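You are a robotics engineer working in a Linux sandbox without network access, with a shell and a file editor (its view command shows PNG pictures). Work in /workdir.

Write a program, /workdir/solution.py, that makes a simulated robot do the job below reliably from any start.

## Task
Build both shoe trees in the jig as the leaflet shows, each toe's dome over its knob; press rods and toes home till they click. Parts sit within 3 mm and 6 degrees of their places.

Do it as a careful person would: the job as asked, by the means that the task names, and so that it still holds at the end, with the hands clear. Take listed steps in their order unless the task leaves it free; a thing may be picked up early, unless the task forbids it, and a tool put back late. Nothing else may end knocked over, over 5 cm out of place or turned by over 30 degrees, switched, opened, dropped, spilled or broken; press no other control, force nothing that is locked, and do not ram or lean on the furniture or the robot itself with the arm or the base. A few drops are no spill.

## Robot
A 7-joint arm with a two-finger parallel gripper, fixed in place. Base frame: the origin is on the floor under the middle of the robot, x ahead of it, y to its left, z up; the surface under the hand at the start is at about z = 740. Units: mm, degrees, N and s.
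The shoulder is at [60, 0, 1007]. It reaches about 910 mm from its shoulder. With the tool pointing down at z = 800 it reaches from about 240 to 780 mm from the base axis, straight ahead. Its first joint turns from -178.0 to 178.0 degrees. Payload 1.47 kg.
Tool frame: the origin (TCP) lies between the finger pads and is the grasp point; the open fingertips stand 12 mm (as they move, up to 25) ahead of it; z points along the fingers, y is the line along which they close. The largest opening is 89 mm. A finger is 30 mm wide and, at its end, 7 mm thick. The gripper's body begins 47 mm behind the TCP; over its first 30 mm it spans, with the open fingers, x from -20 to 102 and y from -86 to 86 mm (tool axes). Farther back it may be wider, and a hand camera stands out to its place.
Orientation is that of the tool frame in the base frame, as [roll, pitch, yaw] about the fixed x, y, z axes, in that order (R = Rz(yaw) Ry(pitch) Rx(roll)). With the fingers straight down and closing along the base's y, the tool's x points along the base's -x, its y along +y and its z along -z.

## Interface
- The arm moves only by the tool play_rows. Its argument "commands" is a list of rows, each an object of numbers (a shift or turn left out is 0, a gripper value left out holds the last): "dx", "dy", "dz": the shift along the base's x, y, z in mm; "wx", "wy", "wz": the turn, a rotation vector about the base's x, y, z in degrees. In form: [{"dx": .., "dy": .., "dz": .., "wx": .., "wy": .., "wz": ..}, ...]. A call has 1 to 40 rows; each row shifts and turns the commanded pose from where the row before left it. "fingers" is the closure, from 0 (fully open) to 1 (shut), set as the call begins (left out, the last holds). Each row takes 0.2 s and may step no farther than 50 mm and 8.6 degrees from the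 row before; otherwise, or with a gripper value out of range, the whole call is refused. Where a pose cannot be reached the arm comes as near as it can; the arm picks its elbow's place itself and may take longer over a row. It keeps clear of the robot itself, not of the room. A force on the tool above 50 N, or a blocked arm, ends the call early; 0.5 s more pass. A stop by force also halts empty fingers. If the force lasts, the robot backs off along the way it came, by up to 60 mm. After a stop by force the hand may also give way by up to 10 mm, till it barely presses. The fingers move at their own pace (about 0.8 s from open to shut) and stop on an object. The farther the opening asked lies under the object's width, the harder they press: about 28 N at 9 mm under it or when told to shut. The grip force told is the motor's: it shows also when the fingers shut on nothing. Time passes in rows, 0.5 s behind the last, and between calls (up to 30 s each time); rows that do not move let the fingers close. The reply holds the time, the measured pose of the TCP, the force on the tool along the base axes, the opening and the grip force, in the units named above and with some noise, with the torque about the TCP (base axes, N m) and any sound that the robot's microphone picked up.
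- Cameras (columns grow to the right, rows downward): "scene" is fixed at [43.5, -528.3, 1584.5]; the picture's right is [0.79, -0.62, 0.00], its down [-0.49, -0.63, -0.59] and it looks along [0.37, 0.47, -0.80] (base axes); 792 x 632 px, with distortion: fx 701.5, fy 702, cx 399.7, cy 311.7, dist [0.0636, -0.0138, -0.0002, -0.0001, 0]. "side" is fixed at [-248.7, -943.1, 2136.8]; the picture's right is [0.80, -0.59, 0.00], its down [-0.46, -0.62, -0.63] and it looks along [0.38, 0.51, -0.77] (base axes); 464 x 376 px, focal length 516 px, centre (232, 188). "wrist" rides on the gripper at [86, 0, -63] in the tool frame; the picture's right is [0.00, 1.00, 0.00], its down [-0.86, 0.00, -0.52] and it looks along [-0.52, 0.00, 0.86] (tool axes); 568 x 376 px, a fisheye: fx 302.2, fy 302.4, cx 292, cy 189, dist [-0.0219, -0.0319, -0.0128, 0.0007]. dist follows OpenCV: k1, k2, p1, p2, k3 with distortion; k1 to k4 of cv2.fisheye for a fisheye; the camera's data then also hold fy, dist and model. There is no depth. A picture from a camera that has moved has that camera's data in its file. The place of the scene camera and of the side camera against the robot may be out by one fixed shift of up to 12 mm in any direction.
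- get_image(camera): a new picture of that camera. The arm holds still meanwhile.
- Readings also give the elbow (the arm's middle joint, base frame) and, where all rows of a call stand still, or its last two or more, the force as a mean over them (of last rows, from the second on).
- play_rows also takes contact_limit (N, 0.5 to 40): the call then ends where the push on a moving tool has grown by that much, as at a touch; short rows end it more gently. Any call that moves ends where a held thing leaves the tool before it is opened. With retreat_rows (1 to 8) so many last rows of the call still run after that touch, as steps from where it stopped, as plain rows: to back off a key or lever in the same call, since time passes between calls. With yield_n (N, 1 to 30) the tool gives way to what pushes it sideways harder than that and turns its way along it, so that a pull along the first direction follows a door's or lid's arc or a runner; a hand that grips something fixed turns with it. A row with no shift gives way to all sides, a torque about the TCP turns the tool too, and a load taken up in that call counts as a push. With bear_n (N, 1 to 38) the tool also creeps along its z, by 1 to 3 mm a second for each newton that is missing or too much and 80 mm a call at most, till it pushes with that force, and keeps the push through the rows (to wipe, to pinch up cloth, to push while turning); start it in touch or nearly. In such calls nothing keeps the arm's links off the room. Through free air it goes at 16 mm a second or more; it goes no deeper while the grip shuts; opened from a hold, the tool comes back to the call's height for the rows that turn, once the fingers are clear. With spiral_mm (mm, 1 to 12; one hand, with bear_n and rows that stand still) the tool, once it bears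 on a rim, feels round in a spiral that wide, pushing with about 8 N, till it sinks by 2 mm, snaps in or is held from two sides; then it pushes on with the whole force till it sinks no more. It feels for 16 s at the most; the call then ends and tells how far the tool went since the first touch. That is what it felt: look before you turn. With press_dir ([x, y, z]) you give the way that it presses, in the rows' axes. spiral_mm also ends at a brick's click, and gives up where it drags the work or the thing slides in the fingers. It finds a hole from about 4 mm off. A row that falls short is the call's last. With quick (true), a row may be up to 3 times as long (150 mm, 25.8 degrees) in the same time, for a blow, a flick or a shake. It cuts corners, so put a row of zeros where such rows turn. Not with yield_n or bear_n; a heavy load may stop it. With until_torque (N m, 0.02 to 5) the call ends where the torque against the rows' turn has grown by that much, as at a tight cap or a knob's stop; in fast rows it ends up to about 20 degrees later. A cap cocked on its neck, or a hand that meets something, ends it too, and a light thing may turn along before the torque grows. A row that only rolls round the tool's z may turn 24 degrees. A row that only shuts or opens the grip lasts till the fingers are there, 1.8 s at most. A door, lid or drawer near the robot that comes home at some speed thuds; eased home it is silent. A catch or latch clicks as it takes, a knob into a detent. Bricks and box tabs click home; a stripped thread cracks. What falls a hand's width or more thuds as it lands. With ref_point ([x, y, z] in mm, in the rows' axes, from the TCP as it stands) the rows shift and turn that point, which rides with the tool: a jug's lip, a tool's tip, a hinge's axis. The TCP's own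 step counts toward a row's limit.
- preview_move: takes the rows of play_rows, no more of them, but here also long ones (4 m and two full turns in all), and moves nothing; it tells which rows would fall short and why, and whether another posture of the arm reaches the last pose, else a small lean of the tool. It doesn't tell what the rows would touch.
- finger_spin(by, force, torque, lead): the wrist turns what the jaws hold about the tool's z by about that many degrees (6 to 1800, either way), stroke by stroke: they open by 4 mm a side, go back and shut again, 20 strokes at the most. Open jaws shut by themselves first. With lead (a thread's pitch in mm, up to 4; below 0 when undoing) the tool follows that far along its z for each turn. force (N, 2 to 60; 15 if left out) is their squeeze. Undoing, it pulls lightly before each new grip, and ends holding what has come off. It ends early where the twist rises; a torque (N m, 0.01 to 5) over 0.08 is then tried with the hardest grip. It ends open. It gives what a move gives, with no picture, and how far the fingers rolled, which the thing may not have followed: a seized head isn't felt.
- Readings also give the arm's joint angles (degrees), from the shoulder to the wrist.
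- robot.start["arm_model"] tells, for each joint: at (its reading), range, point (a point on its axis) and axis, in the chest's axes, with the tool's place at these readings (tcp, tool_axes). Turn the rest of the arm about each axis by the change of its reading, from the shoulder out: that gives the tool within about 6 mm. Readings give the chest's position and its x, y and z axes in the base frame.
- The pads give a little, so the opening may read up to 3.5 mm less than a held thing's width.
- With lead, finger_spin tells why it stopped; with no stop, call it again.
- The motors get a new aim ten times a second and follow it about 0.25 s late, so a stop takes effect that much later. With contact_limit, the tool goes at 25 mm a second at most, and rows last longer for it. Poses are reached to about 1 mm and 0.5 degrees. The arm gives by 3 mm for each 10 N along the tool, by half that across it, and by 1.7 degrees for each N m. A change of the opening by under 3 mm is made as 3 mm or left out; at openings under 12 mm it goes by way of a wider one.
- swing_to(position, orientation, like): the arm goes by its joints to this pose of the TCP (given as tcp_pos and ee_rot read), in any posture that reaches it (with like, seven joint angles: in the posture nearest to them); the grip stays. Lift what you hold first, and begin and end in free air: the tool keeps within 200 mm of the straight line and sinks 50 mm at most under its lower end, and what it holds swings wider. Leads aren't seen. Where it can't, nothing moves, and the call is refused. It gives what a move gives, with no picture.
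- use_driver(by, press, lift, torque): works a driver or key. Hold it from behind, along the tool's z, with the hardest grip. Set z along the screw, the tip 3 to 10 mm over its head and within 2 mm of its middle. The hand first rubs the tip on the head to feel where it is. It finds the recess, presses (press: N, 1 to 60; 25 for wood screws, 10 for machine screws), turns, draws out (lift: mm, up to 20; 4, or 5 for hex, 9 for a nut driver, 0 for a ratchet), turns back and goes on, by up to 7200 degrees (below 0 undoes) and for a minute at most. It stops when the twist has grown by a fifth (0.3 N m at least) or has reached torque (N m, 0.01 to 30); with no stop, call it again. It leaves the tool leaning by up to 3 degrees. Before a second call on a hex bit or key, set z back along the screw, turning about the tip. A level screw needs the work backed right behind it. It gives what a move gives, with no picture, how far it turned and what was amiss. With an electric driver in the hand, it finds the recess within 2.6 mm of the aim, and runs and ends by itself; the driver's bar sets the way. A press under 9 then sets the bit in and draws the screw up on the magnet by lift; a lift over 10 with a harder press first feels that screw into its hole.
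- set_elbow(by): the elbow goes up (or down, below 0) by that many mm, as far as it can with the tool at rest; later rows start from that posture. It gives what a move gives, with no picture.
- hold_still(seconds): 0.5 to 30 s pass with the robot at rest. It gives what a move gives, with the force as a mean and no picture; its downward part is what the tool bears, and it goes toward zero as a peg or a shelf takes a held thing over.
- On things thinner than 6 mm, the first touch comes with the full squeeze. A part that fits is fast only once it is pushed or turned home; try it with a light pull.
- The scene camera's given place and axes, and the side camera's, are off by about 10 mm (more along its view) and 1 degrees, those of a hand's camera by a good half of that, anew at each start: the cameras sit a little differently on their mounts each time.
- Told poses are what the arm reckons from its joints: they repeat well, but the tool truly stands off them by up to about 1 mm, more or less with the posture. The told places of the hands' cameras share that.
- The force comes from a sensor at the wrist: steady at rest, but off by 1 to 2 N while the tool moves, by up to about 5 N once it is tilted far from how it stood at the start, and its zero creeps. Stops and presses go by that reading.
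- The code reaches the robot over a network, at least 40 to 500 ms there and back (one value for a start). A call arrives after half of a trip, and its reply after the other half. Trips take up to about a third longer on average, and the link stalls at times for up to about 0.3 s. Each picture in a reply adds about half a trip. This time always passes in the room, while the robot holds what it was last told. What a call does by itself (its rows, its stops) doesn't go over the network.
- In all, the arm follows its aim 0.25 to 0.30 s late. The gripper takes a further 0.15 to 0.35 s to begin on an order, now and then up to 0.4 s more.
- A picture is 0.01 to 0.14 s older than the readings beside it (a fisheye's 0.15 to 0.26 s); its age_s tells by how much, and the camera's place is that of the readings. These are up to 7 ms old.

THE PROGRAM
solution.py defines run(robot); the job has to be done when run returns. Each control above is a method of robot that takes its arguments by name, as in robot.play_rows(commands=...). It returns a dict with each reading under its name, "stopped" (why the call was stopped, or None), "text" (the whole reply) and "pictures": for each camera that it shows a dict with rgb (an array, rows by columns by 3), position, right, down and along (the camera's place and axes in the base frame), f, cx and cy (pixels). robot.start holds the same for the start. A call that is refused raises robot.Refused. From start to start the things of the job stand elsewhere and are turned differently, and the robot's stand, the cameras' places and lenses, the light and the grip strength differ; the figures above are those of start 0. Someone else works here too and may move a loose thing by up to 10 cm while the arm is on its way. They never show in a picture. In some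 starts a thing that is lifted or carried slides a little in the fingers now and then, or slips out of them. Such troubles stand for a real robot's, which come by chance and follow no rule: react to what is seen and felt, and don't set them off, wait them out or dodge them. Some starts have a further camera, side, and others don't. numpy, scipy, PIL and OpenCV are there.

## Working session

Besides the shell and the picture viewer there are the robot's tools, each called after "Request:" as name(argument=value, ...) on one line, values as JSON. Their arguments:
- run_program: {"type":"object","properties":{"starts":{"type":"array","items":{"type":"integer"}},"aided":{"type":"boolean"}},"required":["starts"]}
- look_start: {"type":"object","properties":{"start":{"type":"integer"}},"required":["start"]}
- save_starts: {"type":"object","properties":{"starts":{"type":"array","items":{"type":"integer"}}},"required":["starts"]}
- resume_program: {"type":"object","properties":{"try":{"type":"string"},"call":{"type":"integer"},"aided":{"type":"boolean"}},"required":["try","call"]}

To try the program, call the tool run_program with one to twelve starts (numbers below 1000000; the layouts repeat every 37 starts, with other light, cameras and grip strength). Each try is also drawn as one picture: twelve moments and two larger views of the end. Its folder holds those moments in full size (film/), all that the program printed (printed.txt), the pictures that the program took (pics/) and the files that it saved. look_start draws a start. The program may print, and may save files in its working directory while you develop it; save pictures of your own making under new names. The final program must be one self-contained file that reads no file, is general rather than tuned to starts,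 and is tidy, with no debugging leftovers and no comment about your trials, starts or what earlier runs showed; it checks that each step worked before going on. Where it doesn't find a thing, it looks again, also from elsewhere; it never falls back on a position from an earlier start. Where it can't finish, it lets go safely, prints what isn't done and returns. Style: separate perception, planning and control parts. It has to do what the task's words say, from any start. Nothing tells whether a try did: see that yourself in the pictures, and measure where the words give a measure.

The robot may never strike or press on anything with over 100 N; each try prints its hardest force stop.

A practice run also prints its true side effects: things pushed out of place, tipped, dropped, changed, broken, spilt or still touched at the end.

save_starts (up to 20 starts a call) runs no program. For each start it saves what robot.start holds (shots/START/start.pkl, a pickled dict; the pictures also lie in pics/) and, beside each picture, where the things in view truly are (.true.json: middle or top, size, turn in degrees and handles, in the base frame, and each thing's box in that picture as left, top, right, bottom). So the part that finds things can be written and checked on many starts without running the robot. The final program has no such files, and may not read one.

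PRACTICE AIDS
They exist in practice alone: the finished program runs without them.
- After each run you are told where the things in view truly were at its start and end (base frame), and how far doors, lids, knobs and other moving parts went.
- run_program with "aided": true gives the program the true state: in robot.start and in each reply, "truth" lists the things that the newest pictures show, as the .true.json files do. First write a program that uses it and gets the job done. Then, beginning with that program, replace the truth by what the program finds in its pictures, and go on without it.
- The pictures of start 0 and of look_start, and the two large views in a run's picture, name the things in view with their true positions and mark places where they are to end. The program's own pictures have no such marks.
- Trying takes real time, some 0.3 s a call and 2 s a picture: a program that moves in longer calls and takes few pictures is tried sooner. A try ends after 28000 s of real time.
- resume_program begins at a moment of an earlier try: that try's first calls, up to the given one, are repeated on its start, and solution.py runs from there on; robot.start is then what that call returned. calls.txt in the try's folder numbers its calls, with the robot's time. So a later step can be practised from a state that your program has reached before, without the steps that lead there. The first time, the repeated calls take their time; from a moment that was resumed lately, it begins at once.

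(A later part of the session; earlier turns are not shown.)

Request:
run_program(starts=[0,1,2,5])

```text
start 0: the program crashed; ended at 2 s after 2 calls; force stops 0; side effects: none; picture: runs/007_start0/film.png
truly, at the start (base frame, mm): heel block middle [326.0, -65.0, 775.0], turned -164.0 degrees; coil spring middle [399.0, -242.0, 790.0], turned 91.0 degrees; spring ferrule middle [324.0, -139.0, 746.0], turned -2.0 degrees; coil spring middle [399.0, -282.0, 790.0], turned 91.0 degrees; spring ferrule middle [329.0, -376.0, 746.0], turned -7.0 degrees; heel block middle [409.0, 327.0, 775.0], turned -110.0 degrees; coil spring middle [400.0, -322.0, 790.0], turned 91.0 degrees; spring ferrule middle [371.0, -450.0, 746.0], turned -52.0 degrees; coil spring middle [401.0, -362.0, 790.0], turned 91.0 degrees; spring ferrule middle [616.0, -246.0, 746.0], turned -108.0 degrees; brass rod middle [447.0, -241.0, 799.0], turned 91.0 degrees; brass rod middle [447.0, -281.0, 799.0], turned 91.0 degrees; toe block middle [429.0, 182.0, 755.0], turned -146.0 degrees; brass rod middle [448.0, -321.0, 799.0], turned 91.0 degrees; brass rod middle [449.0, -361.0, 799.0], turned 91.0 degrees; toe block middle [608.0, 294.0, 755.0], turned 131.0 degrees
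truly, at the end (base frame, mm): heel block middle [326.0, -65.0, 775.0], turned -164.0 degrees; coil spring middle [399.0, -242.0, 790.0], turned 91.0 degrees; spring ferrule middle [324.0, -139.0, 746.0], turned -2.0 degrees; coil spring middle [399.0, -282.0, 790.0], turned 91.0 degrees; spring ferrule middle [329.0, -376.0, 746.0], turned -7.0 degrees; heel block middle [409.0, 327.0, 775.0], turned -110.0 degrees; coil spring middle [400.0, -322.0, 790.0], turned 91.0 degrees; spring ferrule middle [371.0, -450.0, 746.0], turned -52.0 degrees; coil spring middle [401.0, -362.0, 790.0], turned 91.0 degrees; spring ferrule middle [616.0, -246.0, 746.0], turned -108.0 degrees; brass rod middle [447.0, -241.0, 799.0], turned 91.0 degrees; brass rod middle [447.0, -281.0, 799.0], turned 91.0 degrees; toe block middle [429.0, 182.0, 755.0], turned -146.0 degrees; brass rod middle [448.0, -321.0, 799.0], turned 91.0 degrees; brass rod middle [449.0, -361.0, 799.0], turned 91.0 degrees; toe block middle [608.0, 294.0, 755.0], turned 131.0 degrees
Traceback (most recent call last):
  File "solution.py", line 800, in run
    P=looking_at(c,away,25,400); hand.swing(P,arm.solve(P))
                                 ~~~~~~~~~~^^^^^^^^^^^^^^^^
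  File "solution.py", line 786, in swing
    self._read(self.robot.swing_to(position=pose[:3, 3].tolist(), orientation=angles.tolist(), like=joints.tolist()))
               ~~~~~~~~~~~~~~~~~~~^^^^^^^^^^^^^^^^^^^^^^^^^^^^^^^^^^^^^^^^^^^^^^^^^^^^^^^^^^^^^^^^^^^^^^^^^^^^^^^^^^
Refused: it found no way there; nothing moved

start 1: the program ran to its end; ended at 49 s after 36 calls; force stops 0; side effects: none; picture: runs/007_start1/film.png
truly, at the start (base frame, mm): heel block middle [541.0, 117.0, 775.0], turned 173.0 degrees; coil spring middle [633.0, -269.0, 790.0], turned 88.0 degrees; spring ferrule middle [555.0, -146.0, 746.0], turned 156.0 degrees; coil spring middle [632.0, -309.0, 790.0], turned 88.0 degrees; spring ferrule middle [643.0, -211.0, 746.0], turned -139.0 degrees; heel block middle [576.0, 284.0, 775.0], turned -168.0 degrees; coil spring middle [631.0, -349.0, 790.0], turned 88.0 degrees; spring ferrule middle [552.0, -321.0, 746.0], turned -114.0 degrees; coil spring middle [630.0, -389.0, 790.0], turned 88.0 degrees; spring ferrule middle [579.0, -391.0, 746.0], turned 67.0 degrees; brass rod middle [681.0, -270.0, 799.0], turned 88.0 degrees; brass rod middle [680.0, -310.0, 799.0], turned 88.0 degrees; toe block middle [773.0, 370.0, 755.0], turned -157.0 degrees; brass rod middle [679.0, -350.0, 799.0], turned 88.0 degrees; brass rod middle [678.0, -390.0, 799.0], turned 88.0 degrees; toe block middle [764.0, 110.0, 755.0], turned -6.0 degrees
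truly, at the end (base frame, mm): heel block middle [541.0, 117.0, 775.0], turned 173.0 degrees; coil spring middle [633.0, -269.0, 790.0], turned 88.0 degrees; spring ferrule middle [555.0, -146.0, 746.0], turned 156.0 degrees; coil spring middle [632.0, -309.0, 790.0], turned 88.0 degrees; heel block middle [576.0, 284.0, 775.0], turned -168.0 degrees; coil spring middle [631.0, -349.0, 790.0], turned 88.0 degrees; spring ferrule middle [552.0, -321.0, 746.0], turned -114.0 degrees; coil spring middle [630.0, -389.0, 790.0], turned 88.0 degrees; spring ferrule middle [579.0, -391.0, 746.0], turned 67.0 degrees; brass rod middle [681.0, -270.0, 799.0], turned 88.0 degrees; brass rod middle [680.0, -310.0, 799.0], turned 88.0 degrees; toe block middle [773.0, 370.0, 755.0], turned -157.0 degrees; brass rod middle [679.0, -350.0, 799.0], turned 88.0 degrees; brass rod middle [678.0, -390.0, 799.0], turned 88.0 degrees; toe block middle [764.0, 110.0, 755.0], turned -6.0 degrees
None 1.1 [-0.1 -0.4  0.1] [ 0.27  0.   -0.11] [ -7.   1.   0. 108.   4.  46.  -9.] [ -9.9   0.7   3.  108.4   4.4  46.1  -9.2]
   zero [-0.1 -0.3  0. ] [ 0.27  0.   -0.11]
   zero [-0.1 -0.3  0.1] [ 0.27  0.   -0.11]
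   fix [-0.1 -0.3  0.1] [ 0.27  0.   -0.11]
   fix [-0.1  0.8 -0.8] [-0.18 -0.    0.38]
None 5.0 [ 0.1  0.3 -0.1] [ 0.21 -0.09  0.06] [ -8.  22.   0. 100.  -0.  58. 132.] [  0.5  21.7 -10.  100.5   4.6  58.1 128.6]
   zero [0.1 0.2 0.1] [ 0.21 -0.09  0.06]
   zero [0.1 0.2 0.1] [ 0.21 -0.09  0.06]
   fix [-0.3 -0.6  0. ] [ 0.21 -0.09  0.06]
   fix [0.2 0.3 0.1] [-0.25  0.45  0.06]
None 2.6 [ 0.1  0.3 -0.5] [ 0.03 -0.2  -0.24] [-9. 28.  0. 91. -0. 61. 71.] [-7.6 27.6 -1.5 91.4  0.8 60.8 70.8]
None 3.5 [-0.2  0.   0.4] [-0.    0.2  -0.04] [ -6.  11.   0. 129.  10.  15. -15.] [-20.5  11.   14.  129.4   1.4  15.4  -8.6]
None 1.8 [0.2 0.1 0. ] [-0.1  -0.1   0.06] [-6. 32.  0. 84. -0. 64. -6.] [-13.3  32.6  10.3  83.9  -6.2  63.8  -2. ]
None 3.3 [-0.  -0.2 -0.1] [-0.2   0.03  0.06] [ -3.  26.   0.  93.  -0.  60. -83.] [-22.3  28.4  24.2  92.8 -13.   61.6 -74.6]
None 2.7 [-0.  -0.1  0.1] [-0.04  0.42  0.06] [  -4.   21.    0.  102.   -0.   58. -144.] [ -33.5   24.7   34.5  100.6  -15.9   60.  -133.6]
None 1.6 [-0.3  0.3 -0.3] [ 0.15 -0.26  0.16] [   2.    9.    0.  127.  -26.   32. -118.] [ -28.1   10.1   30.7  126.4  -33.7   33.8 -112.4]
None 5.0 [ 0.2 -0.3  0. ] [ 0.18 -0.1  -0.05] [-45.  38.   0.  57.  19.  67. -50.] [-49.8  38.8   9.   57.4  12.6  66.4 -46.9]
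None 2.3 [-0.1 -0.3  0.4] [-0.09  0.2  -0.08] [-28.  10.   0. 100.  16.  49. -37.] [-41.7  10.1  14.4 100.3  11.7  48.4 -34.1]
None 2.2 [-0.4  0.8  0.6] [-0.18 -0.2   0.08] [ -7.  -2.   0. 116.   5.  42. -10.] [-28.6  -2.8  21.4 116.2   6.   41.4 -10.9]
None 2.3 [ 0.1 -0.7 -0.5] [0.36 0.3  0.03] [ 16.   1.   0. 112. -10.  43.  22.] [-16.1   0.9  32.3 112.1  -9.7  43.6  21.6]
None 2.2 [ 1.   0.  -0.2] [-0.27 -0.   -0.06] [ 36.  18.   0.  88. -18.  54.  44.] [  6.   22.5  37.4  86.8 -34.4  58.9  52.8]

start 2: the program ran to its end; ended at 67 s after 36 calls; force stops 0; side effects: none; picture: runs/007_start2/film.png
truly, at the start (base frame, mm): heel block middle [130.0, 403.0, 775.0], turned 52.0 degrees; coil spring middle [609.0, 330.0, 790.0], turned 99.0 degrees; spring ferrule middle [216.0, 390.0, 746.0], turned -168.0 degrees; coil spring middle [616.0, 291.0, 790.0], turned 99.0 degrees; spring ferrule middle [508.0, 195.0, 746.0], turned -22.0 degrees; heel block middle [130.0, 539.0, 775.0], turned 150.0 degrees; coil spring middle [622.0, 251.0, 790.0], turned 99.0 degrees; spring ferrule middle [289.0, 359.0, 746.0], turned 166.0 degrees; coil spring middle [629.0, 212.0, 790.0], turned 99.0 degrees; spring ferrule middle [421.0, 151.0, 746.0], turned 66.0 degrees; brass rod middle [657.0, 338.0, 799.0], turned 99.0 degrees; brass rod middle [663.0, 298.0, 799.0], turned 99.0 degrees; toe block middle [324.0, 602.0, 755.0], turned -87.0 degrees; brass rod middle [670.0, 259.0, 799.0], turned 99.0 degrees; brass rod middle [676.0, 219.0, 799.0], turned 99.0 degrees; toe block middle [95.0, 685.0, 755.0], turned 9.0 degrees
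truly, at the end (base frame, mm): heel block middle [130.0, 403.0, 775.0], turned 52.0 degrees; coil spring middle [609.0, 330.0, 790.0], turned 99.0 degrees; spring ferrule middle [216.0, 390.0, 746.0], turned -168.0 degrees; coil spring middle [616.0, 291.0, 790.0], turned 99.0 degrees; spring ferrule middle [508.0, 195.0, 746.0], turned -22.0 degrees; heel block middle [130.0, 539.0, 775.0], turned 150.0 degrees; coil spring middle [622.0, 251.0, 790.0], turned 99.0 degrees; spring ferrule middle [289.0, 359.0, 746.0], turned 166.0 degrees; coil spring middle [629.0, 212.0, 790.0], turned 99.0 degrees; spring ferrule middle [421.0, 151.0, 746.0], turned 66.0 degrees; brass rod middle [657.0, 338.0, 799.0], turned 99.0 degrees; brass rod middle [663.0, 298.0, 799.0], turned 99.0 degrees; toe block middle [324.0, 602.0, 755.0], turned -87.0 degrees; brass rod middle [670.0, 259.0, 799.0], turned 99.0 degrees; brass rod middle [676.0, 219.0, 799.0], turned 99.0 degrees; toe block middle [95.0, 685.0, 755.0], turned 9.0 degrees
None 1.6 [ 0.   0.3 -0.3] [-0.32 -0.19  0.02] [ 58. -19.   0. 128.  -7.  47.  16.] [ 61.3 -18.5  -2.4 127.8  -8.9  46.9  17.6]
   zero [-0.1  0.2 -0.3] [-0.32 -0.19  0.02]
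   zero [ 0.   0.2 -0.3] [-0.32 -0.19  0.02]
   fix [ 0.   0.1 -0.3] [ 0.13 -0.    0.03]
   fix [ 0.6 -0.9 -0.4] [ 0.13 -0.    0.03]
None 5.9 [-0.8 -0.1 -0.1] [ 0.4  -0.03 -0.02] [ 54.   2.   0. 126.  -0.  51. 148.] [ 4.700e+01  1.900e+00  7.300e+00  1.269e+02 -1.000e-01  5.090e+01
  1.485e+02]
   zero [-0.8 -0.   0.1] [ 0.39 -0.13  0.08]
   zero [-0.8 -0.   0.1] [ 0.39 -0.13  0.08]
   fix [0.6 0.5 0.1] [-0.19  0.21  0.08]
   fix [-0.8 -0.1  0. ] [-0.01 -0.2   0.08]
None 3.7 [0.9 0.2 0. ] [-0.11  0.2  -0.22] [ 52.   7.   0. 120.  -0.  53.  87.] [ 43.2   7.7   9.4 119.5  -1.5  53.1  87.8]
None 4.7 [-0.6 -0.6 -0.4] [0.05 0.2  0.07] [ 56.  -6.   0. 150. -20.  13.  29.] [ 45.3  -6.4  11.3 149.9 -15.2  12.3  25.2]
None 2.9 [ 0.3  1.  -0.1] [-0.21 -0.36 -0.02] [ 56.  13.   0. 113.  -0.  54.  10.] [ 45.1  13.3  11.4 112.4  -3.6  54.6  12.5]
None 4.3 [-0.1 -0.7  0. ] [-0.34  0.13 -0.02] [ 60.   9.   0. 117.  -0.  53. -66.] [ 39.2  10.2  21.5 117.   -4.7  54.  -62.5]
None 4.1 [-0.1 -0.1  0. ] [-0.1  -0.01 -0.02] [  59.    4.    0.  125.   -0.   52. -126.] [  33.7    4.1   26.   124.5   -2.4   51.9 -124.6]
None 2.7 [-0.6  0.6  0.3] [-0.01  0.1  -0.02] [ 70.  -3.   0. 139. -29.  39. -93.] [ 39.3  -3.6  30.8 139.2 -26.6  38.1 -95.3]
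None 6.2 [ 0.  -0.6  0.1] [-0.11 -0.4  -0.09] [  6.  -1.   0. 113.  21.  51. -51.] [  7.4  -1.6  -1.7 113.4  20.5  50.  -50.8]
None 3.3 [-0.4  0.2 -0.8] [0.13 0.13 0.17] [ 29. -21.   0. 134.  10.  43. -22.] [ 21.4 -20.7   7.  133.5  14.3  44.  -25.7]
None 3.3 [ 0.4 -0.4  0.5] [-0.15  0.27 -0.17] [ 59. -22.   0. 135.  -8.  43.  18.] [ 27.  -25.   28.4 134.3  10.9  43.9   3.7]
None 3.5 [-0.   0.2  0.4] [ 0.2   0.06 -0.03] [ 84.  -4.   0. 116. -20.  49.  48.] [ 23.   -8.9  57.7 117.1  -9.3  47.3  41. ]
None 3.3 [ 0.1 -0.1 -0.4] [-0.25 -0.26 -0.18] [ 99.  25.   0.  77. -22.  64.  61.] [ 66.3  33.7  49.9  74.8 -49.5  74.8  73.4]

start 5: the program ran to its end; ended at 63 s after 36 calls; force stops 0; side effects: none; picture: runs/007_start5/film.png
truly, at the start (base frame, mm): heel block middle [226.0, 458.0, 775.0], turned -12.0 degrees; coil spring middle [509.0, 111.0, 790.0], turned 166.0 degrees; spring ferrule middle [751.0, 210.0, 746.0], turned 113.0 degrees; coil spring middle [548.0, 101.0, 790.0], turned 166.0 degrees; spring ferrule middle [467.0, 363.0, 746.0], turned 40.0 degrees; heel block middle [49.0, 495.0, 775.0], turned 171.0 degrees; coil spring middle [587.0, 91.0, 790.0], turned 166.0 degrees; spring ferrule middle [777.0, 182.0, 746.0], turned -48.0 degrees; coil spring middle [625.0, 81.0, 790.0], turned 166.0 degrees; spring ferrule middle [664.0, -26.0, 746.0], turned -170.0 degrees; brass rod middle [521.0, 157.0, 799.0], turned 166.0 degrees; brass rod middle [560.0, 147.0, 799.0], turned 166.0 degrees; toe block middle [244.0, 284.0, 755.0], turned 178.0 degrees; brass rod middle [598.0, 138.0, 799.0], turned 166.0 degrees; brass rod middle [637.0, 128.0, 799.0], turned 166.0 degrees; toe block middle [189.0, 588.0, 755.0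], turned 139.0 degrees
truly, at the end (base frame, mm): heel block middle [226.0, 458.0, 775.0], turned -12.0 degrees; coil spring middle [509.0, 111.0, 790.0], turned 166.0 degrees; spring ferrule middle [751.0, 210.0, 746.0], turned 113.0 degrees; coil spring middle [548.0, 101.0, 790.0], turned 166.0 degrees; spring ferrule middle [467.0, 363.0, 746.0], turned 40.0 degrees; heel block middle [49.0, 495.0, 775.0], turned 171.0 degrees; coil spring middle [587.0, 91.0, 790.0], turned 166.0 degrees; spring ferrule middle [777.0, 182.0, 746.0], turned -48.0 degrees; coil spring middle [625.0, 81.0, 790.0], turned 166.0 degrees; spring ferrule middle [664.0, -26.0, 746.0], turned -170.0 degrees; brass rod middle [521.0, 157.0, 799.0], turned 166.0 degrees; brass rod middle [560.0, 147.0, 799.0], turned 166.0 degrees; toe block middle [244.0, 284.0, 755.0], turned 178.0 degrees; brass rod middle [598.0, 138.0, 799.0], turned 166.0 degrees; brass rod middle [637.0, 128.0, 799.0], turned 166.0 degrees; toe block middle [189.0, 588.0, 755.0], turned 139.0 degrees
None 1.5 [-0.6 -0.   0. ] [ 0.    0.   -0.01] [ 46. -26.   0. 134.  -1.  47.   2.] [ 44.1 -25.6   1.8 133.9   0.4  46.7   0.9]
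   zero [-0.5  0.1  0. ] [ 0.    0.   -0.01]
   zero [-0.5 -0.   0. ] [ 0.    0.   -0.01]
   fix [ 0.  -1.   0.1] [ 0.    0.   -0.01]
   fix [0.3 0.5 0.3] [ 0.    0.   -0.01]
None 5.7 [ 0.1 -0.4 -0.1] [0.01 0.1  0.19] [ 43.  -3.   0. 132.  -0.  51. 138.] [ 23.1  -3.1  19.8 132.2   1.5  50.8 137. ]
   zero [-0.  -0.3  0. ] [0.01 0.1  0.19]
   zero [-0.  -0.3  0. ] [0.01 0.1  0.19]
   fix [-0.  -0.3  0. ] [0.01 0.1  0.19]
   fix [-0.  -0.3  0. ] [ 0.01  0.1  -0.31]
None 3.6 [-0.1  1.   0. ] [ 0.38 -0.15 -0.01] [ 42.   3.   0. 126.  -0.  52.  77.] [ 22.7   2.7  19.3 126.   -0.9  51.   77.9]
None 4.3 [0.  0.2 0.3] [-0.4  -0.11 -0.18] [ 46. -12.   0. 157.  -2.  11.   3.] [ 34.1 -12.8  13.5 156.6   6.4  11.1  -2.8]
None 2.6 [ 0.5 -0.6 -0.3] [ 0.28 -0.14  0.19] [ 46.   7.   0. 120.  -0.  53.   1.] [ 33.2   7.4  12.8 120.3  -1.9  52.2   2.2]
None 4.1 [-0.1  0.   0.6] [-0.11  0.16  0.09] [ 50.   3.   0. 125.  -0.  52. -75.] [ 31.    3.1  19.  125.3  -1.3  52.  -74. ]
None 3.5 [-0.1 -0.7 -0.5] [ 0.1   0.01 -0.01] [  49.   -3.    0.  132.   -0.   51. -136.] [  29.9   -3.    18.6  132.3    1.3   50.5 -137. ]
None 2.4 [-0.3  1.  -0.2] [ 0.28  0.02 -0.31] [  58.  -12.    0.  150.  -29.   34. -103.] [  35.9  -13.6   22.9  150.4  -20.8   31.8 -108.9]
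None 5.9 [ 0.3 -0.4 -0.3] [-0.01  0.13  0.33] [ -4.   6.   0. 103.  23.  56. -59.] [  3.4   6.6  -8.1 102.9  23.9  56.3 -60.4]
None 3.1 [-0.3  1.1  0.1] [0.06 0.06 0.13] [ 16. -19.   0. 131.  16.  46. -38.] [ 11.9 -18.6   3.8 131.   18.1  46.8 -39. ]
None 3.0 [ 0.1 -0.3 -0.2] [-0.01  0.13 -0.17] [ 46. -29.   0. 141.  -1.  44.   2.] [ 19.6 -31.7  23.  140.   18.2  45.6 -12.4]
None 3.0 [-0.4  0.   0.6] [-0.06 -0.06  0.05] [ 76. -17.   0. 129. -17.  47.  40.] [ 19.9 -27.3  48.9 129.5  13.8  46.5  17.4]
None 3.5 [-0.1  0.5  0.1] [ 0.08 -0.34  0.  ] [ 95.   9.   0. 100. -23.  57.  60.] [ 45.1  15.2  56.7  98.7 -38.   62.4  69.5]
```

```bash
cd /workdir; ls runs runs/*start5
```

```text
runs:
003_start0
004_start0
005_start0
006_start9
007_start0
007_start1
007_start2
007_start5

runs/007_start5:
calls.txt
film
film.png
log.pkl
pics
printed.txt
solution.py
```

```bash
cd /workdir && ls -la . src dev runs && wc -l src/*.py && cat src/a_base.py src/b_things.py
```

```text
.:
total 76
drwxr-xr-x  9 agent agent  4096 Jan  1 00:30 .
drwxr-xr-x 22 root  root   4096 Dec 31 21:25 ..
drwxr-xr-x  2 agent agent  4096 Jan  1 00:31 dev
drwxr-xr-x  2 agent agent  4096 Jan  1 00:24 out
drwxr-xr-x  2 agent agent  4096 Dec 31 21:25 pics
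drwxr-xr-x 10 agent agent  4096 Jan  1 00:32 runs
drwxr-xr-x 39 agent agent  4096 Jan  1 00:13 shots
-rw-r--r--  1 agent agent 38740 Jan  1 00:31 solution.py
drwxr-xr-x  2 agent agent  4096 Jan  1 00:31 src
drwxr-xr-x  3 agent agent  4096 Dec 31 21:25 start0

dev:
total 80
drwxr-xr-x 2 agent agent  4096 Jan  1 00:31 .
drwxr-xr-x 9 agent agent  4096 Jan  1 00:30 ..
-rw-r--r-- 1 agent agent   931 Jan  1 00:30 S.py
-rw-r--r-- 1 agent agent 26329 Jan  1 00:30 _sol.py
-rw-r--r-- 1 agent agent  1668 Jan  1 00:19 ba0.py
-rw-r--r-- 1 agent agent  1080 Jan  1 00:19 ba1.py
-rw-r--r-- 1 agent agent   356 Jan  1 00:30 build.py
-rw-r--r-- 1 agent agent  3649 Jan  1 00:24 fit1.py
-rw-r--r-- 1 agent agent  4706 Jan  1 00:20 lib.py
-rw-r--r-- 1 agent agent   763 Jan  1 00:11 mont.py
-rw-r--r-- 1 agent agent  3545 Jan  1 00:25 shape.py
-rw-r--r-- 1 agent agent  1026 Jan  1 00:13 truth.py
-rw-r--r-- 1 agent agent  1496 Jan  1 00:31 x1.py

runs:
total 40
drwxr-xr-x 10 agent agent 4096 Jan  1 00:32 .
drwxr-xr-x  9 agent agent 4096 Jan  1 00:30 ..
drwxr-xr-x  4 agent agent 4096 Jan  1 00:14 003_start0
drwxr-xr-x  4 agent agent 4096 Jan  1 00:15 004_start0
drwxr-xr-x  4 agent agent 4096 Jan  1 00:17 005_start0
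drwxr-xr-x  4 agent agent 4096 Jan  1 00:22 006_start9
drwxr-xr-x  4 agent agent 4096 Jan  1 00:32 007_start0
drwxr-xr-x  4 agent agent 4096 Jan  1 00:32 007_start1
drwxr-xr-x  4 agent agent 4096 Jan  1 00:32 007_start2
drwxr-xr-x  4 agent agent 4096 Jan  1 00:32 007_start5

src:
total 52
drwxr-xr-x 2 agent agent  4096 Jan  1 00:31 .
drwxr-xr-x 9 agent agent  4096 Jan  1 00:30 ..
-rw-r--r-- 1 agent agent  2290 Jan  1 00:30 a_base.py
-rw-r--r-- 1 agent agent  6602 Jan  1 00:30 b_things.py
-rw-r--r-- 1 agent agent 17437 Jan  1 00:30 c_see.py
-rw-r--r-- 1 agent agent  7759 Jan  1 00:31 d_plan.py
-rw-r--r-- 1 agent agent  3154 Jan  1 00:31 e_control.py
   83 src/a_base.py
  145 src/b_things.py
  337 src/c_see.py
  155 src/d_plan.py
   70 src/e_control.py
  790 total
"""Builds a pair of shoe trees in their jig: heels, rods, springs, ferrules, toes.

Lengths are in mm, angles in degrees, forces in N. A pose is a 4 x 4 matrix in the base frame.
The file has five parts: geometry, the things, perception, planning, control, and last the job.
"""
import itertools
from dataclasses import dataclass, field, replace

import cv2
import numpy as np
from scipy.ndimage import gaussian_filter1d
from scipy.spatial import ConvexHull
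from scipy.spatial.transform import Rotation

# ======================================================================================
# Geometry
# ======================================================================================

X, Y, Z = np.eye(3)


def unit(v):
    v = np.asarray(v, float)
    return v / (np.linalg.norm(v, axis=-1, keepdims=True) + 1e-12)


def wrap(angle):
    return (angle + 180.0) % 360.0 - 180.0


def frame(rotation=None, position=(0, 0, 0)):
    pose = np.eye(4)
    if rotation is not None:
        pose[:3, :3] = rotation
    pose[:3, 3] = position
    return pose


def shift(x=0.0, y=0.0, z=0.0):
    return frame(position=(x, y, z))


def turn(axis, angle=1.0):
    """The turn about an axis by its length times the angle."""
    return frame(cv2.Rodrigues(np.radians(np.asarray(axis, float) * angle))[0])


def nudge(step):
    """The pose made of a shift (first three numbers) and a rotation vector (last three)."""
    return shift(*step[:3]) @ turn(step[3:6])


def inverse(pose):
    return frame(pose[:3, :3].T, -pose[:3, :3].T @ pose[:3, 3])


def apply(pose, points):
    return np.asarray(points, float) @ pose[:3, :3].T + pose[:3, 3]


def moved(pose, by):
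    return shift(*by) @ pose


def turned_about(pose, point, rotation_vector):
    return shift(*point) @ turn(rotation_vector) @ shift(*-np.asarray(point)) @ pose


def rotation_between(start, end):
    """The rotation vector, in base axes, that turns one pose's axes into the other's."""
    return Rotation.from_matrix(end[:3, :3] @ start[:3, :3].T).as_rotvec(degrees=True)


def angle_between(a, b):
    return np.degrees(np.arccos(np.clip(unit(a) @ unit(b), -1, 1)))


def heading(vector):
    return np.degrees(np.arctan2(vector[1], vector[0]))


def distance(a, b):
    return np.linalg.norm(np.asarray(a, float) - b)


# ======================================================================================
# The things: their shapes, in their own frames
# ======================================================================================

TABLE_Z = 740.0
HOLE_X = 14.0                  # the two holes of a heel or toe lie this far to either side
SOCKET_X = 75.0                # likewise the two sockets of the jig
ROD_LENGTH, SPRING_LENGTH, FERRULE_LENGTH = 109.0, 45.0, 12.0
HEEL_HEIGHT = 70.0
RACK_HEIGHT = 28.0
RACK_PLACES = (-60.0, -20.0, 20.0, 60.0)
RACK_ROW = 24.0
JIG = dict(length=260.0, width=110.0, plate=12.0, rim=49.0, half=37.0, flat=-31.0, round=36.0)


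def d_section(half_width, flat, dome, z, count=40):
    """A D-shaped outline at height z, flat towards -y and domed towards +y."""
    t = np.arange(count) * 2 * np.pi / count
    power = np.where(np.sin(t) >= 0, 0.84, 0.41)
    x = np.sign(np.cos(t)) * np.abs(np.cos(t)) ** power
    y = 0.29 + np.where(np.sin(t) >= 0, 0.71, -0.29) * np.abs(np.sin(t)) ** power
    return np.c_[half_width * x, flat + (dome - flat) * y, np.full(count, z)]


def circle(radius, z, count=20):
    t = np.arange(count) * 2 * np.pi / count
    return np.c_[radius * np.cos(t), radius * np.sin(t), np.full(count, z)]


def rectangle(half_x, half_y, z):
    return np.array([[half_x, half_y, z], [-half_x, half_y, z], [-half_x, -half_y, z], [half_x, -half_y, z]])


def lathe(*profile):
    return np.vstack([circle(radius, z) for radius, z in profile])


@dataclass
class Marking:
    """A closed outline on a face, seen only from the side that the face's normal points to."""
    corners: np.ndarray
    normal: np.ndarray
    cue: str


@dataclass(eq=False)
class Shape:
    """What is known of a kind of thing: convex solids and markings to see, boxes to keep clear of."""
    name: str
    solids: list
    boxes: list
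    markings: list = field(default_factory=list)
    colours: tuple = ()
    rests: dict = field(default_factory=dict)
    round: bool = False

    def __post_init__(self):
        self.points = np.vstack([points for points, _ in self.solids])
        self.centre = (self.solids[0][0].min(0) + self.solids[0][0].max(0)) / 2
        self.radius = np.linalg.norm(self.points - self.centre, axis=1).max()

    def resting(self, rest, x, y, yaw):
        """The pose in which the thing rests on the table with its centre over (x, y)."""
        pose = turn(Z, yaw) @ self.rests[rest] @ shift(*-self.centre)
        return moved(pose, (x, y, TABLE_Z - apply(pose, self.points)[:, 2].min()))


def holes(z, normal):
    return [Marking(circle(3.75, z, 16) + side * HOLE_X * X, normal, 'dark') for side in (-1, 1)]


def make_heel():
    """Origin between the holes on top, +y towards the knob."""
    levels = ((-70, 17.8, -15.5, 15.8), (-66, 21.0, -18.3, 18.7), (-60, 23.6, -19.8, 21.8), (-50, 25.8, -20.7, 24.4),
              (-40, 26.9, -21.0, 25.9), (0, 27.0, -21.0, 26.0))
    body = np.vstack([d_section(half, flat, dome, z) for z, half, flat, dome in levels])
    knob = apply(shift(z=-14) @ turn(X, -90), lathe((2.8, 30.5), (6.5, 35.0), (6.5, 37.5), (4.5, 39.5)))
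    return Shape('heel', [(body, 'wood'), (knob, 'brass')],
                 [((-27, -21, -70), (27, 26, 0)), ((-7, 26, -21), (7, 40, -7))], holes(0, Z), ('wood', 'brass'),
                 {'upright': np.eye(4), 'upside down': turn(X, 180), 'on its flat': turn(X, 90),
                  'on its left': turn(Y, 90), 'on its right': turn(Y, -90)})


def make_toe():
    """Origin between the holes in its foot, +y towards the dome, +z towards the tip."""
    levels = ((0, 38.9, -20.8, 25.9), (30, 38.9, -20.9, 25.6), (45, 38.9, -20.8, 23.3), (60, 37.9, -20.7, 20.0),
              (75, 35.9, -20.4, 16.2), (90, 32.4, -19.8, 12.2), (100, 29.3, -19.2, 9.2), (110, 24.6, -18.4, 5.8),
              (117, 19.9, -17.3, 2.7), (122, 14.8, -16.1, -0.3), (125, 9.6, -14.1, -3.4), (126, 6.8, -13.0, -5.4))
    body = np.vstack([d_section(half, flat, dome, z) for z, half, flat, dome in levels])

    def slot(x, y_low, y_high, normal):
        corners = [[x - 1.75, y_low, 45], [x + 1.75, y_low, 45], [x + 1.75, y_high, 85], [x - 1.75, y_high, 85]]
        return Marking(np.array(corners), unit(normal), 'dark')

    slots = [slot(x, -20.6, -19.5, -Y) for x in (-20, 20)]
    slots += [slot(x, 19.6, 9.2, (x / 45, 1, 0.26)) for x in (-20, 20)]
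    return Shape('toe', [(body, 'wood')], [((-39, -21, 0), (39, 26, 70)), ((-36, -21, 70), (36, 17, 126))],
                 holes(0, -Z) + slots, ('wood',),
                 {'upright': np.eye(4), 'on its dome': turn(X, -103.5), 'on its sole': turn(X, 90)})


def make_round(name, radius, length, bevel, cue, colours, markings=()):
    """A turned part: origin in the middle, z along its axis."""
    half = length / 2
    body = lathe((radius - bevel, -half), (radius, bevel - half), (radius, half - bevel), (radius - bevel, half))
    return Shape(name, [(body, cue)], [((-radius, -radius, -half), (radius, radius, half))], list(markings), colours,
                 {'upright': np.eye(4), 'lying': turn(X, 90)}, round=True)


def make_jig():
    """Origin on the table under its middle, +y towards the sockets' round sides."""
    half_x, half_y = JIG['length'] / 2, JIG['width'] / 2
    plate = np.vstack([rectangle(half_x, half_y, z) for z in (0, JIG['plate'])])
    solids, boxes, rims = [(plate, 'green')], [((-half_x, -half_y, 0), (half_x, half_y, JIG['plate']))], []
    for x in (-SOCKET_X, SOCKET_X):
        foot, rim = (d_section(JIG['half'], JIG['flat'], JIG['round'], z) + x * X for z in (JIG['plate'], JIG['rim']))
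        solids.append((np.vstack([foot, rim]), 'beige'))
        boxes.append((foot.min(0), rim.max(0)))
    return Shape('jig', solids, boxes, rims, ('green', 'beige'), {'upright': np.eye(4)})


def make_rack():
    """Origin on the table under its middle, the springs' row towards +y."""
    block = np.vstack([rectangle(85, 45, z) for z in (0, RACK_HEIGHT)])
    return Shape('rack', [(block, 'beige')], [((-85, -45, 0), (85, 45, RACK_HEIGHT))], [], ('beige', 'brass'),
                 {'upright': np.eye(4)})


HEEL, TOE, JIG_SHAPE, RACK = make_heel(), make_toe(), make_jig(), make_rack()
ROD = make_round('rod', 3.5, ROD_LENGTH, 1.5, 'brass', ('brass',))
SPRING = make_round('spring', 6.8, SPRING_LENGTH, 0.5, 'any', ('grey', 'dark'))
FERRULE = make_round('ferrule', 8.0, FERRULE_LENGTH, 0.6, 'dark', ('dark',))


@dataclass(eq=False)
class Thing:
    shape: Shape
    pose: np.ndarray
    fitted: bool = False

    @property
    def centre(self):
        return apply(self.pose, self.shape.centre)
```

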